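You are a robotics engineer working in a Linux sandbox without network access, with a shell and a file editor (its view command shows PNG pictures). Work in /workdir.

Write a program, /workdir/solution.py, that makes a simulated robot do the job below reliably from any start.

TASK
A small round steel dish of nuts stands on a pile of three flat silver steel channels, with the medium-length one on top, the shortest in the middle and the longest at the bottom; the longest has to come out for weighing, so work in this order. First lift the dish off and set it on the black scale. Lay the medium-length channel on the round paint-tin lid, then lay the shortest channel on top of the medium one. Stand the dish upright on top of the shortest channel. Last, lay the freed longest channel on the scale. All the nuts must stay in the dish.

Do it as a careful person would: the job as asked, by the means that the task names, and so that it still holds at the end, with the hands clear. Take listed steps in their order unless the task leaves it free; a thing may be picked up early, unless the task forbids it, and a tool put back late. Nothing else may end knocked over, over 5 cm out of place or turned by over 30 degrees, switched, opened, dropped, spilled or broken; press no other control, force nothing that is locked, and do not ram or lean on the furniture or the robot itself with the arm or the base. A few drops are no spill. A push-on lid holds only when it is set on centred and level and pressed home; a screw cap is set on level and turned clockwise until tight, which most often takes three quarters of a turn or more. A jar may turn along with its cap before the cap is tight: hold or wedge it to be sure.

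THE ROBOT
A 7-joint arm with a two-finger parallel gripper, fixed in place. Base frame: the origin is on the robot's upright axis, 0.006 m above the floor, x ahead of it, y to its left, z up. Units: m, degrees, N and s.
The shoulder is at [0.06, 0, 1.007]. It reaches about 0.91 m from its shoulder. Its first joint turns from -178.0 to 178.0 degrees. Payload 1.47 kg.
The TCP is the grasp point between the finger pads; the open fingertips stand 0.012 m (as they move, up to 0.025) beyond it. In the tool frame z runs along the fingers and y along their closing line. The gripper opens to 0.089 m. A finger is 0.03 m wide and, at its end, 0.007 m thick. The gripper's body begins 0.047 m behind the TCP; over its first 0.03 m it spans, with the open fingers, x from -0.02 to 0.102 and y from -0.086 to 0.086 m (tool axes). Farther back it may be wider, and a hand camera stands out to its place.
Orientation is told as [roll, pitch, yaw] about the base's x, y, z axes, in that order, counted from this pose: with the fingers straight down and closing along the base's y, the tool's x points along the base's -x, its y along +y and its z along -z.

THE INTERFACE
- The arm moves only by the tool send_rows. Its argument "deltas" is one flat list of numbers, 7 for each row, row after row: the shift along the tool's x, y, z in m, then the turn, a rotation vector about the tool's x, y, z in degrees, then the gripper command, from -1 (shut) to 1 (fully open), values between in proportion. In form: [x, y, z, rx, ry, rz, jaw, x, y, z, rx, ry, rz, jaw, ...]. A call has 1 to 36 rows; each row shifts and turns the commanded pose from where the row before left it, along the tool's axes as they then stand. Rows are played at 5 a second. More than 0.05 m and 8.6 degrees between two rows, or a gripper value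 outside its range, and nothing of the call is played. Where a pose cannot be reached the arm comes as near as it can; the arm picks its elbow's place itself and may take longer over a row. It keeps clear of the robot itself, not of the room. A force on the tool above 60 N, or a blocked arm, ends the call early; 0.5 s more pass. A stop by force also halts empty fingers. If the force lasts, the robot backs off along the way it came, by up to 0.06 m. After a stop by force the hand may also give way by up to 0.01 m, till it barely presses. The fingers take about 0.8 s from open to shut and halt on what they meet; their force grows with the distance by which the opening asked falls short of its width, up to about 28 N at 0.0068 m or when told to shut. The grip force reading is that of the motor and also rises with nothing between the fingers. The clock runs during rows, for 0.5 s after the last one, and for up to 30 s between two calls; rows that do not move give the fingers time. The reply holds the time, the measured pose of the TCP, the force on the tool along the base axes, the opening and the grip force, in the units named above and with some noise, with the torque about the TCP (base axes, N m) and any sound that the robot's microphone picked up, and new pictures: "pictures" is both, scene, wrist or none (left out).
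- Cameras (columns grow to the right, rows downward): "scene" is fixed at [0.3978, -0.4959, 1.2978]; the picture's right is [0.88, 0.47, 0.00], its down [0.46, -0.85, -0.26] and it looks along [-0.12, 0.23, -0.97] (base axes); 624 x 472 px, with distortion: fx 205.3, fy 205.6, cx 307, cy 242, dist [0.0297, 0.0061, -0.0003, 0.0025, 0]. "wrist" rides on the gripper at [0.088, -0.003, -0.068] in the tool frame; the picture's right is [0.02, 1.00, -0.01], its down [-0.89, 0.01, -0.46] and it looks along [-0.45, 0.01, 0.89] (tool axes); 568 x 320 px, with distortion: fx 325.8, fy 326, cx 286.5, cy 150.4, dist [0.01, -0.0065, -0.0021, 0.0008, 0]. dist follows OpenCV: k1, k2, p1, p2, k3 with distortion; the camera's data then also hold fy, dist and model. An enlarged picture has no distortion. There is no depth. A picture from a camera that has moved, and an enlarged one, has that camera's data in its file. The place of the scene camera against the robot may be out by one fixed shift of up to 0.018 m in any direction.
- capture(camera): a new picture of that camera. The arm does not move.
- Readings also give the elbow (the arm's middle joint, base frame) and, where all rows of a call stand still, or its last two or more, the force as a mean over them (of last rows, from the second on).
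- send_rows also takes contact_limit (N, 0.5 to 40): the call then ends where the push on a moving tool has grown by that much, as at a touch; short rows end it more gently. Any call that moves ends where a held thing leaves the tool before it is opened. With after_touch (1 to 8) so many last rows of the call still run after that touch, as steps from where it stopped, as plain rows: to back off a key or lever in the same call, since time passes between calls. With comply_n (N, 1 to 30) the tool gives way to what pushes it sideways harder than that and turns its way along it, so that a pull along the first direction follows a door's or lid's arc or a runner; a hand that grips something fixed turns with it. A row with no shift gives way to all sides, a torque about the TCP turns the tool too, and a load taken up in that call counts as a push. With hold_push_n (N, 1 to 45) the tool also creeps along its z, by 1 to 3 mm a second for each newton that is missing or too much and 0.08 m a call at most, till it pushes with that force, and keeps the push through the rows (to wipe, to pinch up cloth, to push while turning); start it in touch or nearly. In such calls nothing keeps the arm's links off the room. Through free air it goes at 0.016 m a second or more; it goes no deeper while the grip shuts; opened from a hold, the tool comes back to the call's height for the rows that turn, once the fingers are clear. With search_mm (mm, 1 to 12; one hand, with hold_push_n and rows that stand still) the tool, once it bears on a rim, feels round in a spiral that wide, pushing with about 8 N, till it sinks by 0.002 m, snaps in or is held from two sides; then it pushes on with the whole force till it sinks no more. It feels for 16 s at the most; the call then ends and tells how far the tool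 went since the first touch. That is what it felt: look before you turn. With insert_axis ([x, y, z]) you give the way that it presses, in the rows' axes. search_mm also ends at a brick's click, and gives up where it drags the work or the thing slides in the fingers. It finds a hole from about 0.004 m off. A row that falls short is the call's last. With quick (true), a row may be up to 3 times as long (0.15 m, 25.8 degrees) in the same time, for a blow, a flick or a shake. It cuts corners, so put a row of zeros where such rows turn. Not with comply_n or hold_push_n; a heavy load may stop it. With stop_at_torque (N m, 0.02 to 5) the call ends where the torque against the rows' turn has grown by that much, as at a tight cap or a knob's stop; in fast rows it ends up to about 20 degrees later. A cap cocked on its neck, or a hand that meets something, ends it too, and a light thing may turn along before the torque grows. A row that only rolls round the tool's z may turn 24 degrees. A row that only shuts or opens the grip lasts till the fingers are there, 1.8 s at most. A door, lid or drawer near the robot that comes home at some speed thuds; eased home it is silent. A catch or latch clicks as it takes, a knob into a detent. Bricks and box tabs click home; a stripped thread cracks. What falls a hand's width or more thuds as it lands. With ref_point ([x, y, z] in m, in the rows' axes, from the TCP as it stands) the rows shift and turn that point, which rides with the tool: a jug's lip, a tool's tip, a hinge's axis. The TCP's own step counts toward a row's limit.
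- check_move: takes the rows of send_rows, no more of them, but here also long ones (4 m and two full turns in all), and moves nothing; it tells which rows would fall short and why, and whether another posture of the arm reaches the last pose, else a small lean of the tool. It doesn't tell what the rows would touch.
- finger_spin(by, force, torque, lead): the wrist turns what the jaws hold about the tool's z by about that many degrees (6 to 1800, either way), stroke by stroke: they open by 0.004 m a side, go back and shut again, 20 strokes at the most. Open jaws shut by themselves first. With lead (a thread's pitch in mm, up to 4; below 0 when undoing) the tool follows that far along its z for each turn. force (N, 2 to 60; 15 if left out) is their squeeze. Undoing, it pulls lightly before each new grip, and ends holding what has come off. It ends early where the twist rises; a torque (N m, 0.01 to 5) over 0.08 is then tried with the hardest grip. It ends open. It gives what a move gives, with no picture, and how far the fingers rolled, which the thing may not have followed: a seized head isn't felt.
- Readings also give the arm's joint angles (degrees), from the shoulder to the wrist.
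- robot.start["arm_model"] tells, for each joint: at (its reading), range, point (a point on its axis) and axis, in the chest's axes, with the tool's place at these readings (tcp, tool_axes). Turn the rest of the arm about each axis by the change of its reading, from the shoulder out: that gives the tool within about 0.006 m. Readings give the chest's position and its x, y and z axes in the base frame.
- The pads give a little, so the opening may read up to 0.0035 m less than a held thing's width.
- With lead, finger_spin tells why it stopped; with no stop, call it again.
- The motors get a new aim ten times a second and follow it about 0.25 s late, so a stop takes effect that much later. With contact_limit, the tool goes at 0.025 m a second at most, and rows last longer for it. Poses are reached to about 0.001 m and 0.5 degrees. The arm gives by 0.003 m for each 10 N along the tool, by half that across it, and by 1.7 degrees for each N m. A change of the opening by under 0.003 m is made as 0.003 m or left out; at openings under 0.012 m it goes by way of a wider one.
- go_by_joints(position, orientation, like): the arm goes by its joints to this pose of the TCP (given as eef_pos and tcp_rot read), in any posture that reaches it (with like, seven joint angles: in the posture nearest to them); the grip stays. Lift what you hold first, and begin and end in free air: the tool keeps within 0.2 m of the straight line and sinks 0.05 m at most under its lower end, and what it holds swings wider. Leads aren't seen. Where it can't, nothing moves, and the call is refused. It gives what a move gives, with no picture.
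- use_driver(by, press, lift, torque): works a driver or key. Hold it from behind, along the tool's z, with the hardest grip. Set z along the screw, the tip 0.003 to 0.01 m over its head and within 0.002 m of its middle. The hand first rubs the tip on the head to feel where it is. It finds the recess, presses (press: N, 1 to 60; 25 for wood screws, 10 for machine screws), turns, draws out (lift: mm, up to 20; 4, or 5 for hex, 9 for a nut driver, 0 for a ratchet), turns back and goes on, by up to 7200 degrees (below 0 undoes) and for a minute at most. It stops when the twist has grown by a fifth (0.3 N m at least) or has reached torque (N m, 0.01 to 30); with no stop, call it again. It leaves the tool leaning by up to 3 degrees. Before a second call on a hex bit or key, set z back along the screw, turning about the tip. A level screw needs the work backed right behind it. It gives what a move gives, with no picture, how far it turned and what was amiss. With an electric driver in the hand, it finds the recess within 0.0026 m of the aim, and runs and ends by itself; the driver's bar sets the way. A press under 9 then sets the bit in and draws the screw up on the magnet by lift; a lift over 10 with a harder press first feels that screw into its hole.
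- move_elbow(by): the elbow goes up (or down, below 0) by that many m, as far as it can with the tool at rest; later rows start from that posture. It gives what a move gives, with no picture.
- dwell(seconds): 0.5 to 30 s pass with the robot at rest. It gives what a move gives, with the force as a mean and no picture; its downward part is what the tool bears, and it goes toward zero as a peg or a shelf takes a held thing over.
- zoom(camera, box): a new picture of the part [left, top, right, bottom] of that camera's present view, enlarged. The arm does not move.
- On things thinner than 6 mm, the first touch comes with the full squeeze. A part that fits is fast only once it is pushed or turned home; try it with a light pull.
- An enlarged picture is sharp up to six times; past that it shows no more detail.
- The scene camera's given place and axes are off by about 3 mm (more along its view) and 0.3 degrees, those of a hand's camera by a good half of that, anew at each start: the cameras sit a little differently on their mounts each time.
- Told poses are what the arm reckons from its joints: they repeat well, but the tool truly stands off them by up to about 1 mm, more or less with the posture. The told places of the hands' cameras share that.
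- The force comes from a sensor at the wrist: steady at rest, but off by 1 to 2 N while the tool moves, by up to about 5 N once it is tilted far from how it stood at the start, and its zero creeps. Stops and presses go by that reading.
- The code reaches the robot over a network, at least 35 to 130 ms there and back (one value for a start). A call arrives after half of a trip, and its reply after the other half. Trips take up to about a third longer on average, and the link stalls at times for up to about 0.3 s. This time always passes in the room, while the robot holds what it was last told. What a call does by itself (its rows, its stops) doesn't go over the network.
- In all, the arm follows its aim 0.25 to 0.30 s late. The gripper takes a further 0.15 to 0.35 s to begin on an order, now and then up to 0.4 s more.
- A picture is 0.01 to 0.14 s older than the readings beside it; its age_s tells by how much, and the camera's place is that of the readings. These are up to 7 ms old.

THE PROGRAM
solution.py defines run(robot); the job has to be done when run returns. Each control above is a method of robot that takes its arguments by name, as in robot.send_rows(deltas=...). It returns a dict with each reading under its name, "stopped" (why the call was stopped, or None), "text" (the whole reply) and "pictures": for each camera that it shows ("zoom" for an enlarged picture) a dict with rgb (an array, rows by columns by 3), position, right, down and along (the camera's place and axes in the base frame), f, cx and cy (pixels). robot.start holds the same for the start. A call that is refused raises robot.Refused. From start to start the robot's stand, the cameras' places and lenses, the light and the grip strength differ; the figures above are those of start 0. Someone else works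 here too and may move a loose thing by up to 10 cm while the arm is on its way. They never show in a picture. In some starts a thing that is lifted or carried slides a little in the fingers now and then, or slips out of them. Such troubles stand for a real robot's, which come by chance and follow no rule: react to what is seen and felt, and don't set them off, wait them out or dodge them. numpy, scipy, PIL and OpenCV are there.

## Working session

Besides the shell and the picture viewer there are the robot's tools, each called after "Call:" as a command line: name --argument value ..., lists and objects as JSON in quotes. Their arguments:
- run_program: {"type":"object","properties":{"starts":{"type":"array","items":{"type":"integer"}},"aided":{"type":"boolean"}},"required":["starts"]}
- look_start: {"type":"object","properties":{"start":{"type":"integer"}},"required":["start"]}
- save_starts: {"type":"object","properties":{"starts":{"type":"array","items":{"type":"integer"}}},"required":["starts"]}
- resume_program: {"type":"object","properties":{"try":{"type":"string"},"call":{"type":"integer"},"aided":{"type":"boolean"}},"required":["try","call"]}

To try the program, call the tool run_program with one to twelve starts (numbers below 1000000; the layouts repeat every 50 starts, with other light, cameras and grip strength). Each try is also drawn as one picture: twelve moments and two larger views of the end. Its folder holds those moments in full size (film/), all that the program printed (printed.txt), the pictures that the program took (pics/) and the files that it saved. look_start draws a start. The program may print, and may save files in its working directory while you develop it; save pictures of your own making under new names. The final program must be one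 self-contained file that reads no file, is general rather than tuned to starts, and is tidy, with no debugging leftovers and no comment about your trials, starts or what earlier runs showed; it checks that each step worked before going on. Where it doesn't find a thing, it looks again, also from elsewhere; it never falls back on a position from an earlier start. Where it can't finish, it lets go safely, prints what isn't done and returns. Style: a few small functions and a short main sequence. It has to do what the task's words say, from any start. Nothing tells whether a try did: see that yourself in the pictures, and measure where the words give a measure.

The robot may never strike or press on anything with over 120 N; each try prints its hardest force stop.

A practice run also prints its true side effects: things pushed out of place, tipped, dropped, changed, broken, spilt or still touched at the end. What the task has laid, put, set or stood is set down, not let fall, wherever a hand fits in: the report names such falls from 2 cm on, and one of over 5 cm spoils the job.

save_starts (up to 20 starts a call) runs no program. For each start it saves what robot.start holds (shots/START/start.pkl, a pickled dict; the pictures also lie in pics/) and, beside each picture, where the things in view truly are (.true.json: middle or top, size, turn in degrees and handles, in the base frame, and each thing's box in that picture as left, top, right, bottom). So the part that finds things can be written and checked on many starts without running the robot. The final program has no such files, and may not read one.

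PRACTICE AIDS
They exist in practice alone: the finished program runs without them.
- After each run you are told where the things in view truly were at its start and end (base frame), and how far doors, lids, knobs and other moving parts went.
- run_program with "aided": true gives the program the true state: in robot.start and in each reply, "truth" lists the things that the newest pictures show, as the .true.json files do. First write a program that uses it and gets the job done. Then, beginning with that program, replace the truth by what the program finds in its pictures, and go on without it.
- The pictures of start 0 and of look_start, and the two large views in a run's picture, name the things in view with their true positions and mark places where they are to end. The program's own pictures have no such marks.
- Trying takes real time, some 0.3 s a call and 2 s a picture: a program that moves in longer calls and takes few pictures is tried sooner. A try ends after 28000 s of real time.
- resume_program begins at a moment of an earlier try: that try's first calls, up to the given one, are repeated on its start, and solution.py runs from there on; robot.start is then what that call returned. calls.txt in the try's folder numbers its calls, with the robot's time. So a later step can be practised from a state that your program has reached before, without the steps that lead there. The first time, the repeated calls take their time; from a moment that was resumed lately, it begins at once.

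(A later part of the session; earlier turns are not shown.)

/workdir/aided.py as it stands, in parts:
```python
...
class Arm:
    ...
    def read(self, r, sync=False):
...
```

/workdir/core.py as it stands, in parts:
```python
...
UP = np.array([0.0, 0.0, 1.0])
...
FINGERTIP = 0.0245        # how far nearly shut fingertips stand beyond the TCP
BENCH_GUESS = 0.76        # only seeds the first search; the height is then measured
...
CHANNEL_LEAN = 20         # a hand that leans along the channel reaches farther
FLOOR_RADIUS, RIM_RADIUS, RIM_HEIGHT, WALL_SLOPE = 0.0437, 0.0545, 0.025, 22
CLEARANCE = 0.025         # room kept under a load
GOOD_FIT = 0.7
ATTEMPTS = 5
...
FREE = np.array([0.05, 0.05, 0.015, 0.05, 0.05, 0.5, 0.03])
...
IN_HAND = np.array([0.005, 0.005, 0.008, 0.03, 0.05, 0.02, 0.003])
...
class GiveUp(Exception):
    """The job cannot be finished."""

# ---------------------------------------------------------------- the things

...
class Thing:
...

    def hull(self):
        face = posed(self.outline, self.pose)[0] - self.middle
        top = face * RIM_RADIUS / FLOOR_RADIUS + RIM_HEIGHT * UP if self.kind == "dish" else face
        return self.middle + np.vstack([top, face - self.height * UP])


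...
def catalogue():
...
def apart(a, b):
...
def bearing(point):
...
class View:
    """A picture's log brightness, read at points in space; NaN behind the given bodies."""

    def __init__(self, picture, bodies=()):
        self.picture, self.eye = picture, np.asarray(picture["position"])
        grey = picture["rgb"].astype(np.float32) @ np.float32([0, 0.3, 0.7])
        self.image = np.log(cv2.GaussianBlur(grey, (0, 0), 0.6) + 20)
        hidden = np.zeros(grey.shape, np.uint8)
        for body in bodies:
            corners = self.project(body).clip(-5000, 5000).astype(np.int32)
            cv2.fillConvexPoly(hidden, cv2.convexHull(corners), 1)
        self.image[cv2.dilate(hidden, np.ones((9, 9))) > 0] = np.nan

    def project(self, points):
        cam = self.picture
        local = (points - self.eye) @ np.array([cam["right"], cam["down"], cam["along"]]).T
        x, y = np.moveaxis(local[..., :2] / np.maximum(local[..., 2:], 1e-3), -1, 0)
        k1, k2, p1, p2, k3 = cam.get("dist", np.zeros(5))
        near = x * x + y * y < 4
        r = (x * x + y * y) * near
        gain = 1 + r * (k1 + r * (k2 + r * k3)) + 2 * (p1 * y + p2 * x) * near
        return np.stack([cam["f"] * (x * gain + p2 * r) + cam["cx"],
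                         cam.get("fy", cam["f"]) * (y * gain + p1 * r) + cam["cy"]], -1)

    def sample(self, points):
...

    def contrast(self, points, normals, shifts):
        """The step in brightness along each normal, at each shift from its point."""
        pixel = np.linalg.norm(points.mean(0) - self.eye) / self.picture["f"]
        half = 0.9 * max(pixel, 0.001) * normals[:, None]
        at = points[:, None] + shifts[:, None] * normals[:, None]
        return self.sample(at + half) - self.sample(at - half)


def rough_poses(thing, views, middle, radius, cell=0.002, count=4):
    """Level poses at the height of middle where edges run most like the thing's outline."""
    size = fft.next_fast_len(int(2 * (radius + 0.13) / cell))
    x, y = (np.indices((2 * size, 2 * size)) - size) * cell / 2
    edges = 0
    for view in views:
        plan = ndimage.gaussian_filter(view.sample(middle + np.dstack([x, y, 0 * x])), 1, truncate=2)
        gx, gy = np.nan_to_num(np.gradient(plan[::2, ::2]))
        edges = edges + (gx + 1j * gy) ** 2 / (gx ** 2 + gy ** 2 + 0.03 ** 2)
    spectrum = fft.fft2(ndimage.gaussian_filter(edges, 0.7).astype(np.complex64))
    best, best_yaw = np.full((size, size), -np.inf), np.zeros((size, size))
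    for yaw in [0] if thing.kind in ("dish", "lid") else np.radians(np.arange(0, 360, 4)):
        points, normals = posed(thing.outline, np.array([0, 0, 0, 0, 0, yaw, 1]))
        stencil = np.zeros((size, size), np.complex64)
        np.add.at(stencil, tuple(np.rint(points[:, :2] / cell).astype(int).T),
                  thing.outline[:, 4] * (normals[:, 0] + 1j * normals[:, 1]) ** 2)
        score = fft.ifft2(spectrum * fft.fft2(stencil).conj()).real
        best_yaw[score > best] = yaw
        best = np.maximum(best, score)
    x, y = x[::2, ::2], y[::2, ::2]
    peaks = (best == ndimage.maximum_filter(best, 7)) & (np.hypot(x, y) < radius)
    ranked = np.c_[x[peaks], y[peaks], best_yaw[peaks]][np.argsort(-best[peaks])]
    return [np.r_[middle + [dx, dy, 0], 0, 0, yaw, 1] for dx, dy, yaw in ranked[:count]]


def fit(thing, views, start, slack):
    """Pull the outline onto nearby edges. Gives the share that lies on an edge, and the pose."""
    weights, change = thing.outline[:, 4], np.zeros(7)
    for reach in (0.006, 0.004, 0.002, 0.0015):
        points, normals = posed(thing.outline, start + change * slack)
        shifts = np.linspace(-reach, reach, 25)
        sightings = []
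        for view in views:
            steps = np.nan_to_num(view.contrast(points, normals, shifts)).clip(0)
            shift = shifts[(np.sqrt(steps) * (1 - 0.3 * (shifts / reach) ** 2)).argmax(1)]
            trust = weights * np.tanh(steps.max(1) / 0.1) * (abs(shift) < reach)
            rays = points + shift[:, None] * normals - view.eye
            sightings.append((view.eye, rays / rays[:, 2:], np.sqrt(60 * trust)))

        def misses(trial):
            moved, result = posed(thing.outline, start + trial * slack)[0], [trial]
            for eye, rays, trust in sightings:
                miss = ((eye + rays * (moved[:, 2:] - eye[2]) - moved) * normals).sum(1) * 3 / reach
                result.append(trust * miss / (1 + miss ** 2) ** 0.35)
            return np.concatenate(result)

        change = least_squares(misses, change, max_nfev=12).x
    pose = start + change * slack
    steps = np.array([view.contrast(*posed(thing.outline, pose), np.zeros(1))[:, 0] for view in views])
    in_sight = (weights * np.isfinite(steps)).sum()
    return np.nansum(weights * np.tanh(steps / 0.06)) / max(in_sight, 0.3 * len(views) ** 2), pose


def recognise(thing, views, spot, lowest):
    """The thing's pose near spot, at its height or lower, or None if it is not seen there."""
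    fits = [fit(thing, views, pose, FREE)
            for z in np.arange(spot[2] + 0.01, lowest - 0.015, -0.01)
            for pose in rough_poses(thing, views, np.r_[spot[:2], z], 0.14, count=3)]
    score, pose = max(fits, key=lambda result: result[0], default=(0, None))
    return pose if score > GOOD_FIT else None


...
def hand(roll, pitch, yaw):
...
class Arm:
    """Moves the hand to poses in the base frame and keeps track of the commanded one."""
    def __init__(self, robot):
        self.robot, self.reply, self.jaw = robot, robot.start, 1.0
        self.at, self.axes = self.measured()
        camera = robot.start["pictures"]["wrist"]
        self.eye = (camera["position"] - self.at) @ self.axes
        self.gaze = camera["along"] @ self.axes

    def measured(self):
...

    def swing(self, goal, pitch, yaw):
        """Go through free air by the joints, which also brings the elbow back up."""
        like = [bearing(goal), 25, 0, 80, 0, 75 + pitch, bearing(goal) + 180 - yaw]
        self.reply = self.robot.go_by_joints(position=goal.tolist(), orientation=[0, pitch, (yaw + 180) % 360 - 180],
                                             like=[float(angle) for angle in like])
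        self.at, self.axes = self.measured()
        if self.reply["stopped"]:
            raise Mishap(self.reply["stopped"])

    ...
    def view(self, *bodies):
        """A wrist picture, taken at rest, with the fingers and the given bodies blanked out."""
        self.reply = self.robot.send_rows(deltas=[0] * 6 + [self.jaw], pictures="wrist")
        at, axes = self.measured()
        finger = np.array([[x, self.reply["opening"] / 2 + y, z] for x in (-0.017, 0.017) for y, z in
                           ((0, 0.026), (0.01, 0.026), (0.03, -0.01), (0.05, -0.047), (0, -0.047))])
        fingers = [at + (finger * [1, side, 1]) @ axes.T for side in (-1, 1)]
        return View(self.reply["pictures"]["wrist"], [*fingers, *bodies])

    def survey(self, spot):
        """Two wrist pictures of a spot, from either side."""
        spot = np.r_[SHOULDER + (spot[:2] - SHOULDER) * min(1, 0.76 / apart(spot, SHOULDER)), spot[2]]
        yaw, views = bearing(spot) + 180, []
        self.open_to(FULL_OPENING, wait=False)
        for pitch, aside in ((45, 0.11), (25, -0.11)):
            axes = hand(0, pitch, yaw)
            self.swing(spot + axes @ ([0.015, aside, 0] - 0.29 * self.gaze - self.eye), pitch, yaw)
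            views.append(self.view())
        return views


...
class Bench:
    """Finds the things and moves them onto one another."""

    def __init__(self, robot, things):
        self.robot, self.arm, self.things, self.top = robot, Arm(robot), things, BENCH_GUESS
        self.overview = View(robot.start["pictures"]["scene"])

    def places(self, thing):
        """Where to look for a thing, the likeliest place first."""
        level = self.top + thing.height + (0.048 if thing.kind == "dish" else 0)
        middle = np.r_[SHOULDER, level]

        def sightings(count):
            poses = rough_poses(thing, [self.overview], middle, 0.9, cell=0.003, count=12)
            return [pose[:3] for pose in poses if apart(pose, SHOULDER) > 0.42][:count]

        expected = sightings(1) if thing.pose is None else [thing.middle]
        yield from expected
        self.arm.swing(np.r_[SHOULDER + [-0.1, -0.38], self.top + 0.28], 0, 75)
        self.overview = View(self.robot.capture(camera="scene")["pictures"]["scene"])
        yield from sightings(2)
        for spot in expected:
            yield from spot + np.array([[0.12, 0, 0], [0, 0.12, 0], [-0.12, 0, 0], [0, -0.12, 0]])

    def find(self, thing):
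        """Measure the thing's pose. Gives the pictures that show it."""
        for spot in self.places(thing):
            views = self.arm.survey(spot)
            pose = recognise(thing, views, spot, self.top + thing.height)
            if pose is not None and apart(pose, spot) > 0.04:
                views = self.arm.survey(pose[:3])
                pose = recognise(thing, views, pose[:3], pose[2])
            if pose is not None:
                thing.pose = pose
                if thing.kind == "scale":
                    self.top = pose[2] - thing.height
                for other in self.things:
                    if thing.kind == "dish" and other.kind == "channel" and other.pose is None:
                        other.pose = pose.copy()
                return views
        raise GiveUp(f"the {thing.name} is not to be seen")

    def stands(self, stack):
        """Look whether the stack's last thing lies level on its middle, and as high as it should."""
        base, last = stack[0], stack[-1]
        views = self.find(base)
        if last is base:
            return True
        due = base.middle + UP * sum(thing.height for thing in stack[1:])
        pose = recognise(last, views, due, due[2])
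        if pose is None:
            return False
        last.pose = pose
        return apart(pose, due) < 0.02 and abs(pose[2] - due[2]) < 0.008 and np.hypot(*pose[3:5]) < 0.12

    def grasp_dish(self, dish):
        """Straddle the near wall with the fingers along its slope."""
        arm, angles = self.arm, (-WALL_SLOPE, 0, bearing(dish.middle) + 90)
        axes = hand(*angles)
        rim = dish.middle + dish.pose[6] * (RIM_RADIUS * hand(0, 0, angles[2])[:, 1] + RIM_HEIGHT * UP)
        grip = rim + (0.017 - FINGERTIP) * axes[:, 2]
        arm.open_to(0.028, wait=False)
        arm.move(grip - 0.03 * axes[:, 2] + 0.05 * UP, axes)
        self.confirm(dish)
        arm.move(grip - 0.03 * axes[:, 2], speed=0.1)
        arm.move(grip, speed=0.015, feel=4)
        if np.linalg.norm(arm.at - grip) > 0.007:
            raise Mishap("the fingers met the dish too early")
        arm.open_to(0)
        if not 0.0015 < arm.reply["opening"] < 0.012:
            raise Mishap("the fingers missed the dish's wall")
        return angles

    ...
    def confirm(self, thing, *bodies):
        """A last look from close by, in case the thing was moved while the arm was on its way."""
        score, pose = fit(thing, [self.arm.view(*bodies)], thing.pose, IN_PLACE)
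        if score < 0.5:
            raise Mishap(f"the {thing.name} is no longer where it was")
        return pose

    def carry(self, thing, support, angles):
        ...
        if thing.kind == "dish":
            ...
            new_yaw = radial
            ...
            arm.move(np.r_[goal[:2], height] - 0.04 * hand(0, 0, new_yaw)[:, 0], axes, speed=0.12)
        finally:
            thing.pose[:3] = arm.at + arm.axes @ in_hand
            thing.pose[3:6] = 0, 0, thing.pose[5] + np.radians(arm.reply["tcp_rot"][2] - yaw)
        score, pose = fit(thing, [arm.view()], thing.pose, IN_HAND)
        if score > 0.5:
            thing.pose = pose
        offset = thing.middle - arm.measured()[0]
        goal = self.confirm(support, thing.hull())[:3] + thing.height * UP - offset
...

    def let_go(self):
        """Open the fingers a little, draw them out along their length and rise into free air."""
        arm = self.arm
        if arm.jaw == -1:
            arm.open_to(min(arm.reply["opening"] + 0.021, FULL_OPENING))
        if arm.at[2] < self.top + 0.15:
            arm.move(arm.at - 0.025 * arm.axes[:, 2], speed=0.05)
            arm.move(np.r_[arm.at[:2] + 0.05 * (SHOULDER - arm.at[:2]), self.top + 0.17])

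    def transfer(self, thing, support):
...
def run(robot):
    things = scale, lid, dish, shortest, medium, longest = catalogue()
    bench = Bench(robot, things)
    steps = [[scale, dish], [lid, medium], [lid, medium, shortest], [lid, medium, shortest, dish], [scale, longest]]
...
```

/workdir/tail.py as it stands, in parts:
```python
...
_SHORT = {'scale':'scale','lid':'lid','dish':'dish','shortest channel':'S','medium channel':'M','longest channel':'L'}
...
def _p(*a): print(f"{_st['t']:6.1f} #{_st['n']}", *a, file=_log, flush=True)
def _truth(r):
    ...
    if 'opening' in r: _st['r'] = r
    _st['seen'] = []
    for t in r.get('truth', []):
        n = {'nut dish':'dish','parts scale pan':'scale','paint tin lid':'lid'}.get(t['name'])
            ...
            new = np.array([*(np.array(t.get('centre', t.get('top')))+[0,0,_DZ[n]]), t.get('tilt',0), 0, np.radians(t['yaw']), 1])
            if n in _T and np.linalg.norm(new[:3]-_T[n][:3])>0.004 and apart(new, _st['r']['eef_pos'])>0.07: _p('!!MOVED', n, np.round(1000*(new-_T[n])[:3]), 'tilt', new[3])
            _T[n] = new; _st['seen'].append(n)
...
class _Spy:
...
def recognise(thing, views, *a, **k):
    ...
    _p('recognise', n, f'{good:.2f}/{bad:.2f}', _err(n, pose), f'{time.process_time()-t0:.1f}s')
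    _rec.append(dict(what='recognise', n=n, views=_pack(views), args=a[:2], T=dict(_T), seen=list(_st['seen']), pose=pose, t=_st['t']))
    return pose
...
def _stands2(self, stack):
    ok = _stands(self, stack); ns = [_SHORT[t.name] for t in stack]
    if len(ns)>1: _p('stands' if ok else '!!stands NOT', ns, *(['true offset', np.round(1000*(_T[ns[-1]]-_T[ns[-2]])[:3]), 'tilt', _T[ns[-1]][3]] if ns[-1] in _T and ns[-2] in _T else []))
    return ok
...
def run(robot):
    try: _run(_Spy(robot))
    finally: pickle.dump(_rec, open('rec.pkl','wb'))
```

View /workdir/m.png

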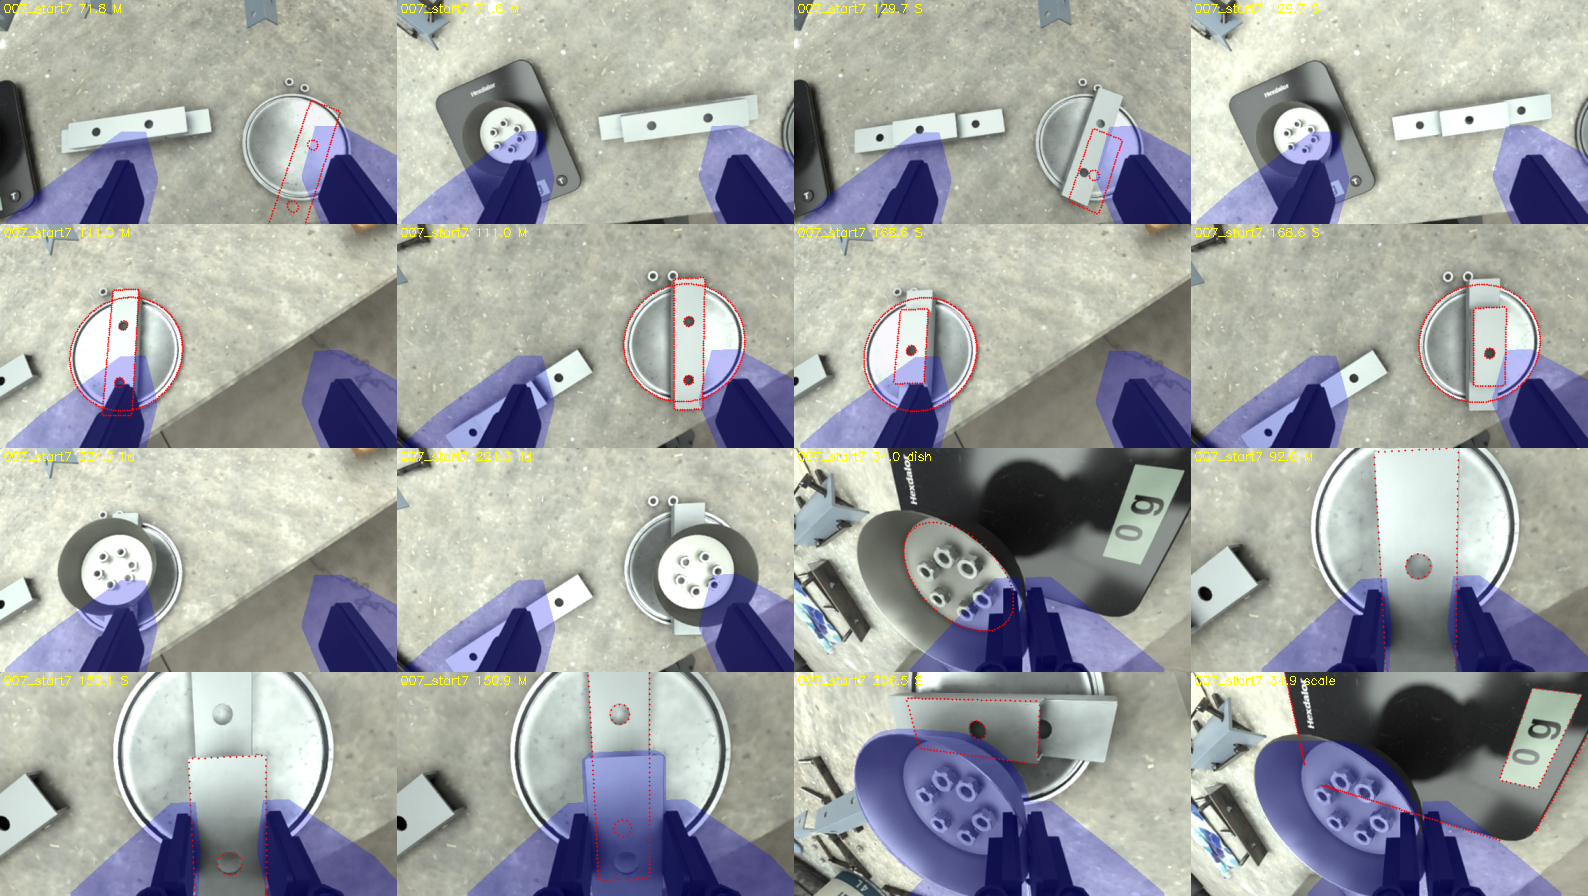

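```bash
cd /workdir; cat > ed.py <<'E'
import re
def sub(a,b,f='core.py'):
    s=open(f).read(); assert s.count(a)==1,(s.count(a),a); open(f,'w').write(s.replace(a,b))
def between(a,b,new,f='core.py'):
    s=open(f).read(); assert s.count(a)==1,(s.count(a),a); i=s.index(a); j=s.index(b,i+len(a)) if b else len(s); open(f,'w').write(s[:i]+new+s[j:])
E
python3 - <<'E'
from ed import *
between('''    def __init__(self, picture, bodies=()):''','''    def project(''','''    def __init__(self, picture):
        self.picture, self.eye = picture, np.asarray(picture["position"])
        grey = picture["rgb"].astype(np.float32) @ np.float32([0, 0.3, 0.7])
        self.image = np.log(cv2.GaussianBlur(grey, (0, 0), 0.6) + 20)

    def blank_out(self, bodies):
        hidden = np.zeros(self.image.shape, np.uint8)
        for body in bodies:
            corners = self.project(body).clip(-5000, 5000).astype(np.int32)
            cv2.fillConvexPoly(hidden, cv2.convexHull(corners), 1)
        self.image[cv2.dilate(hidden, np.ones((9, 9))) > 0] = np.nan
        return self

''')
sub('read at points in space; NaN behind the given bodies.','read at points in space; NaN where they are out of sight.')
between('''    def contrast(self''','''def rough_poses''','''    def contrast(self, points, normals, shifts):
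        """The step in brightness across an outline, at each shift from it; a reversed one counts less."""
        pixel = np.linalg.norm(points.mean(0) - self.eye) / self.picture["f"]
        half = 0.9 * max(pixel, 0.001) * normals[:, None]
        at = points[:, None] + shifts[:, None] * normals[:, None]
        steps = self.sample(at + half) - self.sample(at - half)
        steady = ndimage.median_filter(np.nan_to_num(steps), (5, 1))
        return np.where(np.isnan(steps), np.nan, np.maximum(steady, -0.4 * steady))


''')
sub("steps = np.nan_to_num(view.contrast(points, normals, shifts)).clip(0)","steps = np.nan_to_num(view.contrast(points, normals, shifts))")
between('def recognise(','# ------','''def recognise(thing, views, spot, radius, levels, rivals=()):
    """The thing's pose within radius of spot, near one of the levels, or None if it is not seen.

    A match that lies on one of the rivals is a part of that rival.
    """
    fits = [fit(thing, views, pose, FREE) for level in levels
            for pose in rough_poses(thing, views, np.r_[spot[:2], level], radius)]
    fits = [(score, pose) for score, pose in fits
            if score > GOOD_FIT and apart(pose, spot) < radius and min(abs(pose[2] - levels)) < 0.008
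            and not any(rival.covers(pose[:3]) for rival in rivals)]
    return max(fits, key=lambda result: result[0])[1] if fits else None


''')
sub('''    def hull(self):''','''    def covers(self, point):
        local = Rotation.from_euler("xyz", self.pose[3:6]).inv().apply(point - self.middle)
        return np.all(abs(local) < [*self.outline[:, :2].max(0), 0.009])

    def hull(self):''')
sub('''((0, 0.026), (0.01, 0.026), (0.03, -0.01), (0.05, -0.047), (0, -0.047))])''','''((0, tip), (0.008, tip), (0.025, tip - 0.035), (0.04, -0.047), (0, -0.047))])''')
sub('''        finger = np.array([[x, self.reply["opening"] / 2 + y, z] for x in (-0.017, 0.017)''','''        tip = 0.013 if self.jaw == 1 else FINGERTIP
        finger = np.array([[x, self.reply["opening"] / 2 + y, z] for x in (-0.016, 0.016)''')
sub('''return View(self.reply["pictures"]["wrist"], [*fingers, *bodies])''','''return View(self.reply["pictures"]["wrist"]).blank_out([*fingers, *bodies])''')
between('''    def swing(''','''        self.at, self.axes = self.measured()
        if self.reply''','''    def swing(self, goal, roll, pitch, yaw):
        """Go through free air by the joints, which also brings the elbow back up."""
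        like = np.array([bearing(goal), 25, 0, 80, 0, 75 + pitch, bearing(goal) + 180 - yaw])
        self.reply = self.robot.go_by_joints(position=goal.tolist(), like=like.tolist(),
                                             orientation=[roll, pitch, (yaw + 180) % 360 - 180])
''')
between('''        for pitch, aside in''','''            views.append''','''        for roll, pitch in ((-23, 45), (23, 23)):
            axes = hand(roll, pitch, yaw)
            self.swing(spot - axes @ (self.eye + 0.29 * self.gaze + [0.02, 0, 0]), roll, pitch, yaw)
''')
sub("self.top + 0.28], 0, 75)","self.top + 0.28], 0, 0, 75)")
between('''    def find(self''','''    def grasp_dish''','''    def find(self, thing):
        """Measure the thing's pose. Gives the pictures that show it."""
        rivals = [other for other in self.things
                  if other is not thing and other.kind == thing.kind and other.pose is not None]
        levels = self.top + np.arange(thing.height - 0.01, 0.07, 0.01)
        for spot in self.places(thing):
            views = self.arm.survey(spot)
            pose = recognise(thing, views, spot, 0.02, spot[2:], rivals)
            if pose is None:
                pose = recognise(thing, views, spot, 0.14, levels, rivals)
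            if pose is not None and apart(pose, spot) > 0.04:
                views = self.arm.survey(pose[:3])
                pose = recognise(thing, views, pose[:3], 0.02, pose[2:3], rivals)
            if pose is not None:
                thing.pose = pose
                if thing.kind == "scale":
                    self.top = pose[2] - thing.height
                return views
        raise GiveUp(f"the {thing.name} is not to be seen")

    def stands(self, stack):
        """Look whether the stack's last thing lies level over its first, and as high as it should."""
        base, *upper = stack
        views = self.find(stack[-1])
        if not upper:
            return True
        due = upper[-1].middle - UP * sum(thing.height for thing in upper)
        views = [view.blank_out([thing.hull() for thing in upper]) for view in views]
        return recognise(base, views, due, 0.02, due[2:]) is not None and np.hypot(*upper[-1].pose[3:5]) < 0.12

''')
sub('''    def __init__(self, robot, things):
        self.robot, self.arm, self.things, self.top = robot, Arm(robot), things, BENCH_GUESS''','''    def __init__(self, robot, pile):
        self.robot, self.arm, self.things, self.top = robot, Arm(robot), pile, BENCH_GUESS
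        self.pile = list(pile)''')
sub('''        arm = self.arm
        try:
            angles =''','''        arm = self.arm
        if thing in self.pile:
            for upper, lower in zip(self.pile, self.pile[1:]):
                lower.pose = np.r_[upper.middle - upper.height * UP, 0, 0, upper.pose[5], 1]
            self.pile.remove(thing)
        try:
            angles =''')
sub('''    things = scale, lid, dish, shortest, medium, longest = catalogue()
    bench = Bench(robot, things)''','''    scale, lid, dish, shortest, medium, longest = catalogue()
    bench = Bench(robot, pile=[dish, medium, shortest, longest])''')
sub('''        score, pose = fit(thing, [arm.view()], thing.pose, IN_HAND)
        if score > 0.5:
            thing.pose = pose
''','''        if thing.kind == "channel":
            score, pose = fit(thing, [arm.view()], thing.pose, IN_HAND)
            if score > 0.5:
                thing.pose = pose
''')
sub("GOOD_FIT = 0.7","GOOD_FIT = 0.6")
sub("if score < 0.5:","if score < 0.4:")
sub("0.0437, 0.0545, 0.025, 22","0.0443, 0.0548, 0.025, 22")
sub("args=a[:2], T=dict(_T), seen=list(_st['seen']), pose=pose,","args=[np.array(x) for x in a[:3]], rivals={_SHORT[x.name]:x.pose.copy() for x in (a[3] if len(a)>3 else [])}, T=dict(_T), seen=list(_st['seen']), pose=None if pose is None else pose.copy(),",'tail.py')
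sub("if n in _T and np.linalg","if n in _st['prev'] and np.linalg",'tail.py')
sub("    _st['seen'] = []\n","    _st['prev'] = _st['seen']; _st['seen'] = []\n",'tail.py')
sub("if ns[-1] in _T and ns[-2] in _T","if ns[-1] in _st['seen'] and ns[-2] in _st['seen']",'tail.py')
sub("    finally: pickle","    finally:\n        _s = _Spy(robot); _st['seen'] = []; _s.zoom(camera='wrist', box=[0,300,20,320]); _p('END')\n        pickle",'tail.py')
E
cat core.py tail.py > solution.py
```

```text
(no output)
```

Call:
run_program --starts '[9,11,13,18,19,58]' --aided true

```text
start 9: the program ran to its end; ended at 278 s after 138 calls; force stops 0; side effects: none; picture: runs/008_start9/film.png
truly, at the start (base frame, m): nut dish middle [0.438, -0.505, 0.82], turned -139.0 degrees; parts scale pan top [0.636, -0.355, 0.776], turned -121.0 degrees; punched channel middle [0.438, -0.505, 0.798], turned -139.0 degrees; paint tin lid middle [0.286, -0.675, 0.764], turned -166.0 degrees; punched channel middle [0.438, -0.505, 0.782], turned -139.0 degrees; punched channel middle [0.438, -0.505, 0.766], turned -139.0 degrees; parts scale tare button middle [0.519, -0.348, 0.777], slid to -0.0 (shut 0.0, open 0.002); parts scale middle [0.621, -0.346, 0.767], turned -121.0 degrees
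truly, at the end (base frame, m): nut dish middle [0.284, -0.673, 0.813], turned -152.0 degrees; parts scale pan top [0.636, -0.355, 0.776], turned -121.0 degrees; punched channel middle [0.284, -0.677, 0.775], turned -72.0 degrees; paint tin lid middle [0.286, -0.675, 0.764], turned -167.0 degrees; punched channel middle [0.282, -0.677, 0.791], turned -72.0 degrees; punched channel middle [0.636, -0.355, 0.784], turned -121.0 degrees; parts scale middle [0.621, -0.346, 0.767], turned -121.0 degrees; parts scale tare button middle [0.519, -0.348, 0.777], slid to -0.0 (shut 0.0, open 0.002); painted bracket middle [0.886, -0.421, 0.777], turned -5.0 degrees; narrow bolt strap middle [0.885, -0.432, 0.767], turned -5.0 degrees; wide bolt strap middle [0.885, -0.433, 0.777], turned -5.0 degrees; dry leaf middle [0.869, -0.473, 0.759], turned -116.0 degrees; brush can middle [0.948, -0.094, 0.815], turned -104.0 degrees; painted bracket middle [0.812, -0.588, 0.768], turned 113.0 degrees; narrow bolt strap middle [0.881, -0.562, 0.763], turned -72.0 degrees; strapped steel bracket middle [1.018, -0.314, 0.771], turned -112.0 degrees
truly, parts that move: parts scale tare button slides from 0 (shut) to 2 (open) mm: -0 at the start, -0 to -0 on the way, -0 at the end

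start 11: the program ran to its end; ended at 277 s after 138 calls; force stops 0; side effects: none; picture: runs/008_start11/film.png
truly, at the start (base frame, m): nut dish middle [0.492, -0.467, 0.827], turned -129.0 degrees; parts scale pan top [0.677, -0.29, 0.782], turned -114.0 degrees; punched channel middle [0.492, -0.467, 0.804], turned -129.0 degrees; paint tin lid middle [0.318, -0.717, 0.77], turned -174.0 degrees; punched channel middle [0.492, -0.467, 0.788], turned -129.0 degrees; punched channel middle [0.492, -0.467, 0.772], turned -129.0 degrees; nut middle [0.471, -0.469, 0.819], turned -144.0 degrees; nut middle [0.48, -0.449, 0.819], turned -167.0 degrees; nut middle [0.479, -0.483, 0.819], turned 101.0 degrees
truly, at the end (base frame, m): nut dish middle [0.317, -0.719, 0.819], turned -148.0 degrees; parts scale pan top [0.677, -0.29, 0.782], turned -114.0 degrees; punched channel middle [0.319, -0.718, 0.781], turned -69.0 degrees; paint tin lid middle [0.318, -0.717, 0.77], turned -174.0 degrees; punched channel middle [0.321, -0.719, 0.797], turned -69.0 degrees; punched channel middle [0.676, -0.29, 0.79], turned -114.0 degrees; parts scale middle [0.66, -0.283, 0.773], turned -114.0 degrees; parts scale tare button middle [0.56, -0.298, 0.783], slid to -0.0 (shut 0.0, open 0.002); painted bracket middle [0.919, -0.308, 0.783], turned 5.0 degrees; narrow bolt strap middle [0.92, -0.319, 0.774], turned 5.0 degrees; wide bolt strap middle [0.92, -0.321, 0.784], turned 5.0 degrees; dry leaf middle [0.909, -0.348, 0.766], turned -111.0 degrees; painted bracket middle [0.874, -0.486, 0.774], turned 123.0 degrees; brush can middle [0.905, 0.07, 0.822], turned -179.0 degrees; narrow bolt strap middle [0.938, -0.448, 0.769], turned -63.0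 degrees; strapped steel bracket middle [1.03, -0.18, 0.778], turned -102.0 degrees
truly, parts that move: parts scale tare button slides from 0 (shut) to 2 (open) mm: -0 at the start, -0 to -0 on the way, -0 at the end

start 13: the program ran to its end; ended at 69 s after 41 calls; force stops 0; side effects: none; picture: runs/008_start13/film.png
truly, at the start (base frame, m): nut dish middle [0.459, -0.497, 0.828], turned -134.0 degrees; parts scale pan top [0.658, -0.334, 0.784], turned -134.0 degrees; punched channel middle [0.459, -0.497, 0.806], turned -134.0 degrees; paint tin lid middle [0.229, -0.693, 0.771], turned -79.0 degrees; punched channel middle [0.459, -0.497, 0.774], turned -134.0 degrees; parts scale tare button middle [0.545, -0.3, 0.785], slid to -0.0 (shut 0.0, open 0.002)
truly, at the end (base frame, m): nut dish middle [0.655, -0.333, 0.798], turned -111.0 degrees; parts scale pan top [0.658, -0.334, 0.784], turned -134.0 degrees; punched channel middle [0.459, -0.497, 0.806], turned -134.0 degrees; paint tin lid middle [0.229, -0.693, 0.771], turned -79.0 degrees; punched channel middle [0.459, -0.497, 0.79], turned -134.0 degrees; punched channel middle [0.459, -0.497, 0.774], turned -134.0 degrees
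truly, parts that move: parts scale tare button slides from 0 (shut) to 2 (open) mm: -0 at the start, -0 to -0 on the way, -0 at the end
Moving the medium channel: it found no way there; nothing moved
Moving the medium channel: it found no way there; nothing moved
Moving the medium channel: it found no way there; nothing moved
Moving the medium channel: it found no way there; nothing moved
Moving the medium channel: it found no way there; nothing moved
Stopped: the medium channel does not lie well after 5 attempts. Not done: medium channel onto lid, shortest channel onto medium channel, dish onto shortest channel, longest channel onto scale

start 18: the program ran to its end; ended at 258 s after 138 calls; force stops 0; side effects: none; picture: runs/008_start18/film.png
truly, at the start (base frame, m): nut dish middle [0.517, -0.471, 0.821], turned -133.0 degrees; parts scale pan top [0.69, -0.301, 0.776], turned -114.0 degrees; punched channel middle [0.517, -0.471, 0.798], turned -133.0 degrees; paint tin lid middle [0.411, -0.673, 0.764], turned -119.0 degrees; punched channel middle [0.517, -0.471, 0.782], turned -133.0 degrees; punched channel middle [0.517, -0.471, 0.766], turned -133.0 degrees; nut middle [0.496, -0.472, 0.814], turned -148.0 degrees; nut middle [0.507, -0.453, 0.814], turned -171.0 degrees; nut middle [0.503, -0.487, 0.814], turned 97.0 degrees; nut middle [0.529, -0.454, 0.814], turned 166.0 degrees; nut middle [0.525, -0.491, 0.814], turned 120.0 degrees; nut middle [0.538, -0.474, 0.814], turned 143.0 degrees
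truly, at the end (base frame, m): nut dish middle [0.41, -0.676, 0.814], turned -148.0 degrees; parts scale pan top [0.69, -0.301, 0.776], turned -114.0 degrees; punched channel middle [0.413, -0.677, 0.775], turned -63.0 degrees; paint tin lid middle [0.412, -0.673, 0.764], turned -119.0 degrees; punched channel middle [0.413, -0.678, 0.791], turned -64.0 degrees; punched channel middle [0.69, -0.301, 0.784], turned -114.0 degrees; parts scale middle [0.674, -0.293, 0.767], turned -114.0 degrees; parts scale tare button middle [0.573, -0.309, 0.778], slid to -0.0 (shut 0.0, open 0.002); painted bracket middle [0.954, -0.341, 0.778], turned 1.0 degrees; narrow bolt strap middle [0.954, -0.352, 0.768], turned 1.0 degrees; wide bolt strap middle [0.954, -0.354, 0.778], turned 1.0 degrees; dry leaf middle [0.953, -0.397, 0.76], turned -98.0 degrees; painted bracket middle [0.898, -0.516, 0.769], turned 119.0 degrees; narrow bolt strap middle [0.964, -0.482, 0.764], turned -66.0 degrees; strapped steel bracket middle [1.074, -0.221, 0.772], turned -106.0 degrees; wide bolt strap middle [1.08, -0.223, 0.785], turned -106.0 degrees
truly, parts that move: parts scale tare button slides from 0 (shut) to 2 (open) mm: -0 at the start, -0 to -0 on the way, -0 at the end

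start 19: the program ran to its end; ended at 458 s after 226 calls; force stops 0; side effects: punched channel was let fall 4 cm into its place; picture: runs/008_start19/film.png
truly, at the start (base frame, m): nut dish middle [0.409, -0.525, 0.814], turned -142.0 degrees; parts scale pan top [0.6, -0.386, 0.769], turned -150.0 degrees; punched channel middle [0.409, -0.525, 0.791], turned -142.0 degrees; paint tin lid middle [0.203, -0.733, 0.757], turned -87.0 degrees; punched channel middle [0.409, -0.525, 0.775], turned -142.0 degrees; punched channel middle [0.409, -0.525, 0.759], turned -142.0 degrees; nut middle [0.402, -0.506, 0.806], turned -180.0 degrees; nut middle [0.388, -0.523, 0.806], turned -157.0 degrees; nut middle [0.423, -0.51, 0.806], turned 157.0 degrees; nut middle [0.393, -0.538, 0.806], turned 88.0 degrees; parts scale tare button middle [0.5, -0.324, 0.77], slid to -0.0 (shut 0.0, open 0.002); nut middle [0.429, -0.531, 0.806], turned 134.0 degrees; nut middle [0.413, -0.546, 0.806], turned 111.0 degrees
truly, at the end (base frame, m): nut dish middle [0.198, -0.737, 0.807], turned -157.0 degrees; parts scale pan top [0.6, -0.386, 0.769], turned -150.0 degrees; punched channel middle [0.2, -0.734, 0.768], turned -78.0 degrees; paint tin lid middle [0.203, -0.733, 0.757], turned -87.0 degrees; punched channel middle [0.623, -0.369, 0.777], turned -149.0 degrees; parts scale middle [0.591, -0.37, 0.76], turned -150.0 degrees; parts scale tare button middle [0.5, -0.324, 0.77], slid to -0.0 (shut 0.0, open 0.002); painted bracket middle [0.86, -0.464, 0.77], turned -7.0 degrees; narrow bolt strap middle [0.859, -0.475, 0.761], turned -7.0 degrees; wide bolt strap middle [0.859, -0.476, 0.771], turned -7.0 degrees; dry leaf middle [0.849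, -0.531, 0.753], turned -107.0 degrees; painted bracket middle [0.778, -0.627, 0.761], turned 110.0 degrees; brush can middle [0.922, -0.162, 0.809], turned -97.0 degrees; narrow bolt strap middle [0.849, -0.604, 0.756], turned -75.0 degrees; wide bolt strap middle [0.849, -0.654, 0.763], turned -72.0 degrees; strapped steel bracket middle [0.997, -0.363, 0.765], turned -115.0 degrees
truly, parts that move: parts scale tare button slides from 0 (shut) to 2 (open) mm: -0 at the start, -0 to -0 on the way, -0 at the end
Moving the longest channel: a pose was out of reach
Moving the longest channel: a pose was out of reach
Moving the longest channel: a pose was out of reach
Moving the longest channel: a pose was out of reach
Moving the longest channel: a pose was out of reach
Stopped: the longest channel does not lie well after 5 attempts. Not done: longest channel onto scale

start 58: the program ran to its end; ended at 495 s after 229 calls; force stops 0; side effects: none; picture: runs/008_start58/film.png
truly, at the start (base frame, m): nut dish middle [0.433, -0.54, 0.819], turned -142.0 degrees; parts scale pan top [0.631, -0.393, 0.774], turned -139.0 degrees; punched channel middle [0.433, -0.54, 0.796], turned -142.0 degrees; paint tin lid middle [0.228, -0.74, 0.763], turned -159.0 degrees; punched channel middle [0.433, -0.54, 0.78], turned -142.0 degrees; punched channel middle [0.433, -0.54, 0.764], turned -142.0 degrees; parts scale tare button middle [0.521, -0.352, 0.775], slid to -0.0 (shut 0.0, open 0.002); nut middle [0.425, -0.52, 0.811], turned -180.0 degrees; nut middle [0.412, -0.537, 0.811], turned -157.0 degrees; nut middle [0.447, -0.524, 0.811], turned 157.0 degrees; nut middle [0.416, -0.553, 0.811], turned 88.0 degrees; nut middle [0.453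, -0.545, 0.811], turned 134.0 degrees; nut middle [0.437, -0.56, 0.811], turned 111.0 degrees; parts scale middle [0.619, -0.38, 0.765], turned -139.0 degrees
truly, at the end (base frame, m): nut dish middle [0.228, -0.738, 0.812], turned -164.0 degrees; punched channel middle [0.227, -0.739, 0.774], turned -77.0 degrees; paint tin lid middle [0.228, -0.74, 0.762], turned -159.0 degrees; punched channel middle [0.432, -0.539, 0.764], turned -141.0 degrees; nut middle [0.247, -0.73, 0.806], turned 135.0 degrees; nut middle [0.228, -0.718, 0.805], turned 158.0 degrees; nut middle [0.244, -0.752, 0.805], turned 112.0 degrees; nut middle [0.209, -0.729, 0.805], turned -179.0 degrees; nut middle [0.207, -0.746, 0.804], turned 66.0 degrees; nut middle [0.224, -0.76, 0.804], turned 89.0 degrees; painted bracket middle [0.436, -0.911, 0.783], turned 82.0 degrees; wide bolt strap middle [0.385, -0.917, 0.761], turned -164.0 degrees
truly, parts that move: parts scale tare button slides from 0 (shut) to 2 (open) mm: -0 at the start, -0 to -0 on the way, -0 at the end
Moving the longest channel: a pose was out of reach
Moving the longest channel: a pose was out of reach
Moving the longest channel: a pose was out of reach
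Moving the longest channel: a pose was out of reach
Moving the longest channel: a pose was out of reach
Stopped: the longest channel does not lie well after 5 attempts. Not done: longest channel onto scale
```

```bash
cd /workdir; for d in runs/008_*; do echo == $d; grep -E '!!|stands|END' $d/log.txt | cut -c1-200 | head -14; done
```

```text
== runs/008_start11
  54.1 #25 stands ['scale', 'dish'] true offset [-1. -1.  5.] tilt 0.0
  62.9 #29 recognise lid 0.93/0.00 err [ 2.7 -1.4 -9.6] dyaw 0.0 tilt 2.7 size 1.000 (true tilt 2) !! 0.1s
  92.8 #45 confirm lid 1.00 err [  1.9  -0.4 -12.2] dyaw 0.0 tilt 2.7 size 0.996 (true tilt 2) !! shift [-0.7  1.1 -2.6]
 108.5 #54 recognise M 0.93/0.50 !!None 0.1s
 108.5 #54 stands ['lid', 'M'] true offset [ 1. -1. 16.] tilt 2.0
 118.5 #58 stands ['lid', 'M'] true offset [ 1. -1. 16.] tilt 2.0
 165.8 #83 stands ['lid', 'M', 'S'] true offset [ 1. -1. 16.] tilt 1.0
 173.7 #87 stands ['lid', 'M', 'S'] true offset [ 1. -1. 16.] tilt 1.0
 219.3 #108 stands ['lid', 'M', 'S', 'dish']
 276.7 #137 stands ['scale', 'L'] true offset [-1.  0. 16.] tilt 0.0
   0.0 #137 !!MOVED dish [175. 252.   8.] tilt 0.0
   0.0 #137 !!MOVED M [173. 251.  23.] tilt 0.0
   0.0 #137 !!MOVED S [171. 252.  -9.] tilt 0.0
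   0.0 #137 !!MOVED L [-184. -177.  -18.] tilt 0.0
== runs/008_start13
  55.7 #25 stands ['scale', 'dish'] true offset [-3.  1.  4.] tilt 0.0
  60.6 #27 !!refused go_by_joints {'position': [-0.15831897660893623, 0.5023726008024603, 0.9369727031724808], 'like': [113.48859964767641, 25.0, 0.0, 80.0, 0.0, 98.0, 8.791280368164507], 'orientation
  62.5 #29 !!refused go_by_joints {'position': [-0.15831897660893623, 0.5023726008024603, 0.9369727031724808], 'like': [113.48859964767641, 25.0, 0.0, 80.0, 0.0, 98.0, 8.791280368164507], 'orientation
  64.6 #31 !!refused go_by_joints {'position': [-0.15831897660893623, 0.5023726008024603, 0.9369727031724808], 'like': [113.48859964767641, 25.0, 0.0, 80.0, 0.0, 98.0, 8.791280368164507], 'orientation
  66.5 #33 !!refused go_by_joints {'position': [-0.15831897660893623, 0.5023726008024603, 0.9369727031724808], 'like': [113.48859964767641, 25.0, 0.0, 80.0, 0.0, 98.0, 8.791280368164507], 'orientation
  68.6 #35 !!refused go_by_joints {'position': [-0.15831897660893623, 0.5023726008024603, 0.9369727031724808], 'like': [113.48859964767641, 25.0, 0.0, 80.0, 0.0, 98.0, 8.791280368164507], 'orientation
   0.0 #35 !!MOVED dish [-196. -164.   30.] tilt 0.0
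   0.0 #36 END
== runs/008_start18
  50.6 #25 stands ['scale', 'dish'] true offset [-2. -2.  5.] tilt 0.0
  58.7 #29 recognise lid 0.95/0.00 err [ 2.  -2.6 -9.6] dyaw 0.0 tilt 1.1 size 0.998 (true tilt 2) !! 0.1s
  85.2 #45 confirm lid 0.93 err [  3.4  -5.6 -10.5] dyaw 0.0 tilt 1.1 size 0.997 (true tilt 2) !! shift [ 1.4 -3.  -1. ]
 100.4 #54 recognise lid 0.95/0.00 err [ 2.2 -2.8 -9.4] dyaw 0.0 tilt 1.3 size 0.999 (true tilt 2) !! 0.1s
 100.4 #54 stands ['lid', 'M'] true offset [ 2. -4. 16.] tilt 2.0
 108.0 #58 stands ['lid', 'M'] true offset [ 2. -4. 16.] tilt 2.0
 154.7 #83 stands ['lid', 'M', 'S'] true offset [ 0. -1. 16.] tilt 2.0
 162.1 #87 stands ['lid', 'M', 'S'] true offset [ 0. -1. 16.] tilt 2.0
 203.1 #108 stands ['lid', 'M', 'S', 'dish']
 258.1 #137 stands ['scale', 'L'] true offset [ 0.  0. 16.] tilt 0.0
   0.0 #137 !!MOVED dish [107. 205.   7.] tilt 0.0
   0.0 #137 !!MOVED M [104. 206.  23.] tilt 0.0
   0.0 #137 !!MOVED S [104. 207.  -9.] tilt 0.0
   0.0 #137 !!MOVED L [-173. -170.  -18.] tilt 0.0
== runs/008_start19
  11.0 #4 recognise scale 0.00/0.44 !!None 0.1s
  22.1 #8 recognise dish 0.00/0.34 !!None 0.0s
  58.6 #25 stands ['scale', 'dish'] true offset [-2. -2.  5.] tilt 0.0
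 110.8 #54 stands ['lid', 'M'] true offset [-3. -1. 16.] tilt 2.0
 118.8 #58 stands ['lid', 'M'] true offset [-3. -1. 16.] tilt 2.0
 162.7 #83 stands ['lid', 'M', 'S'] true offset [-1. -2. 16.] tilt 2.0
 170.6 #87 stands ['lid', 'M', 'S'] true offset [-1. -2. 16.] tilt 2.0
 214.0 #108 stands ['lid', 'M', 'S', 'dish']
 249.8 #126 !! send_rows ['out of reach, approached as far as the arm can: row 12 (row 12: the arm is stretched; short by 0.013 m and 0.0 degrees)'] [-24.4, 72.4, -10.4, 27.1, -7.4, 91.1, 121.6]
 302.1 #150 !! send_rows ['out of reach, approached as far as the arm can: row 12 (row 12: the arm is stretched; short by 0.012 m and 0.0 degrees)'] [-25.5, 76.3, -8.3, 19.3, -8.8, 94.8, 121.0]
 355.0 #174 !! send_rows ['out of reach, approached as far as the arm can: row 12 (row 12: the arm is stretched; short by 0.012 m and 0.0 degrees)'] [-24.3, 73.0, -11.8, 25.9, -5.7, 91.8, 120.8]
 356.2 #175 !! send_rows ['out of reach, approached as far as the arm can: row 3 (row 3: the arm is stretched; short by 0.004 m and 0.0 degrees)'] [-24.3, 72.8, -12.8, 22.9, -4.9, 94.8, 120.0]
 358.5 #177 !! send_rows ['out of reach, approached as far as the arm can: row 1 (row 1: the arm is stretched; short by 0.006 m and 0.0 degrees)'] [-23.4, 70.7, -14.5, 26.6, -3.6, 93.3, 119.8]
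 377.4 #185 recognise L 0.00/0.70 !!None 0.2s
== runs/008_start58
  55.0 #25 stands ['scale', 'dish'] true offset [-3.  1.  5.] tilt 0.0
  64.0 #29 recognise lid 0.92/0.00 err [-0.3  1.4 -8.1] dyaw 0.0 tilt 3.5 size 1.000 (true tilt 2) !! 0.1s
  92.5 #45 confirm lid 0.95 err [-1.   2.9 -9.9] dyaw 0.0 tilt 3.5 size 0.997 (true tilt 2) !! shift [-0.6  1.4 -1.8]
 109.5 #54 recognise M 0.90/0.40 !!None 0.1s
 109.5 #54 stands ['lid', 'M'] true offset [ 0.  1. 17.] tilt 2.0
 119.5 #58 stands ['lid', 'M'] true offset [ 0.  1. 17.] tilt 2.0
 169.4 #83 stands ['lid', 'M', 'S'] true offset [ 0. -3. 16.] tilt 2.0
 177.5 #87 stands ['lid', 'M', 'S'] true offset [ 0. -3. 16.] tilt 2.0
 222.7 #108 stands ['lid', 'M', 'S', 'dish']
 259.5 #126 !! send_rows ['out of reach, approached as far as the arm can: row 12 (row 12: the arm is stretched; short by 0.024 m and 0.0 degrees)'] [-24.4, 72.8, -10.0, 26.1, -9.3, 88.3, 111.8]
 315.9 #150 !! send_rows ['out of reach, approached as far as the arm can: row 12 (row 12: the arm is stretched; short by 0.024 m and 0.0 degrees)'] [-25.0, 76.9, -10.3, 18.5, -8.6, 91.8, 111.3]
 369.7 #174 !! send_rows ['out of reach, approached as far as the arm can: row 12 (row 12: the arm is stretched; short by 0.024 m and 0.0 degrees)'] [-25.2, 76.8, -9.3, 18.7, -9.6, 91.7, 111.2]
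 424.0 #198 !! send_rows ['out of reach, approached as far as the arm can: row 12 (row 12: the arm is stretched; short by 0.023 m and 0.0 degrees)'] [-24.9, 75.3, -8.5, 21.3, -10.5, 90.8, 111.6]
 477.3 #222 !! send_rows ['out of reach, approached as far as the arm can: row 12 (row 12: the arm is stretched; short by 0.024 m and 0.0 degrees)'] [-24.5, 75.1, -11.4, 21.9, -7.5, 90.7, 110.8]
== runs/008_start9
  55.2 #25 stands ['scale', 'dish'] true offset [1. 1. 4.] tilt 0.0
 110.4 #54 stands ['lid', 'M'] true offset [-2. -2. 16.] tilt 2.0
 118.9 #58 stands ['lid', 'M'] true offset [-2. -2. 16.] tilt 2.0
 166.6 #83 stands ['lid', 'M', 'S'] true offset [-2.  0. 16.] tilt 2.0
 175.0 #87 stands ['lid', 'M', 'S'] true offset [-2.  0. 16.] tilt 2.0
 219.8 #108 stands ['lid', 'M', 'S', 'dish']
 278.0 #137 stands ['scale', 'L'] true offset [ 0.  0. 16.] tilt 0.0
   0.0 #137 !!MOVED dish [154. 168.   7.] tilt 0.0
   0.0 #137 !!MOVED M [154. 172.  23.] tilt 0.0
   0.0 #137 !!MOVED S [156. 172.  -9.] tilt 0.0
   0.0 #137 !!MOVED L [-198. -150.  -18.] tilt 0.0
   0.0 #138 END
```

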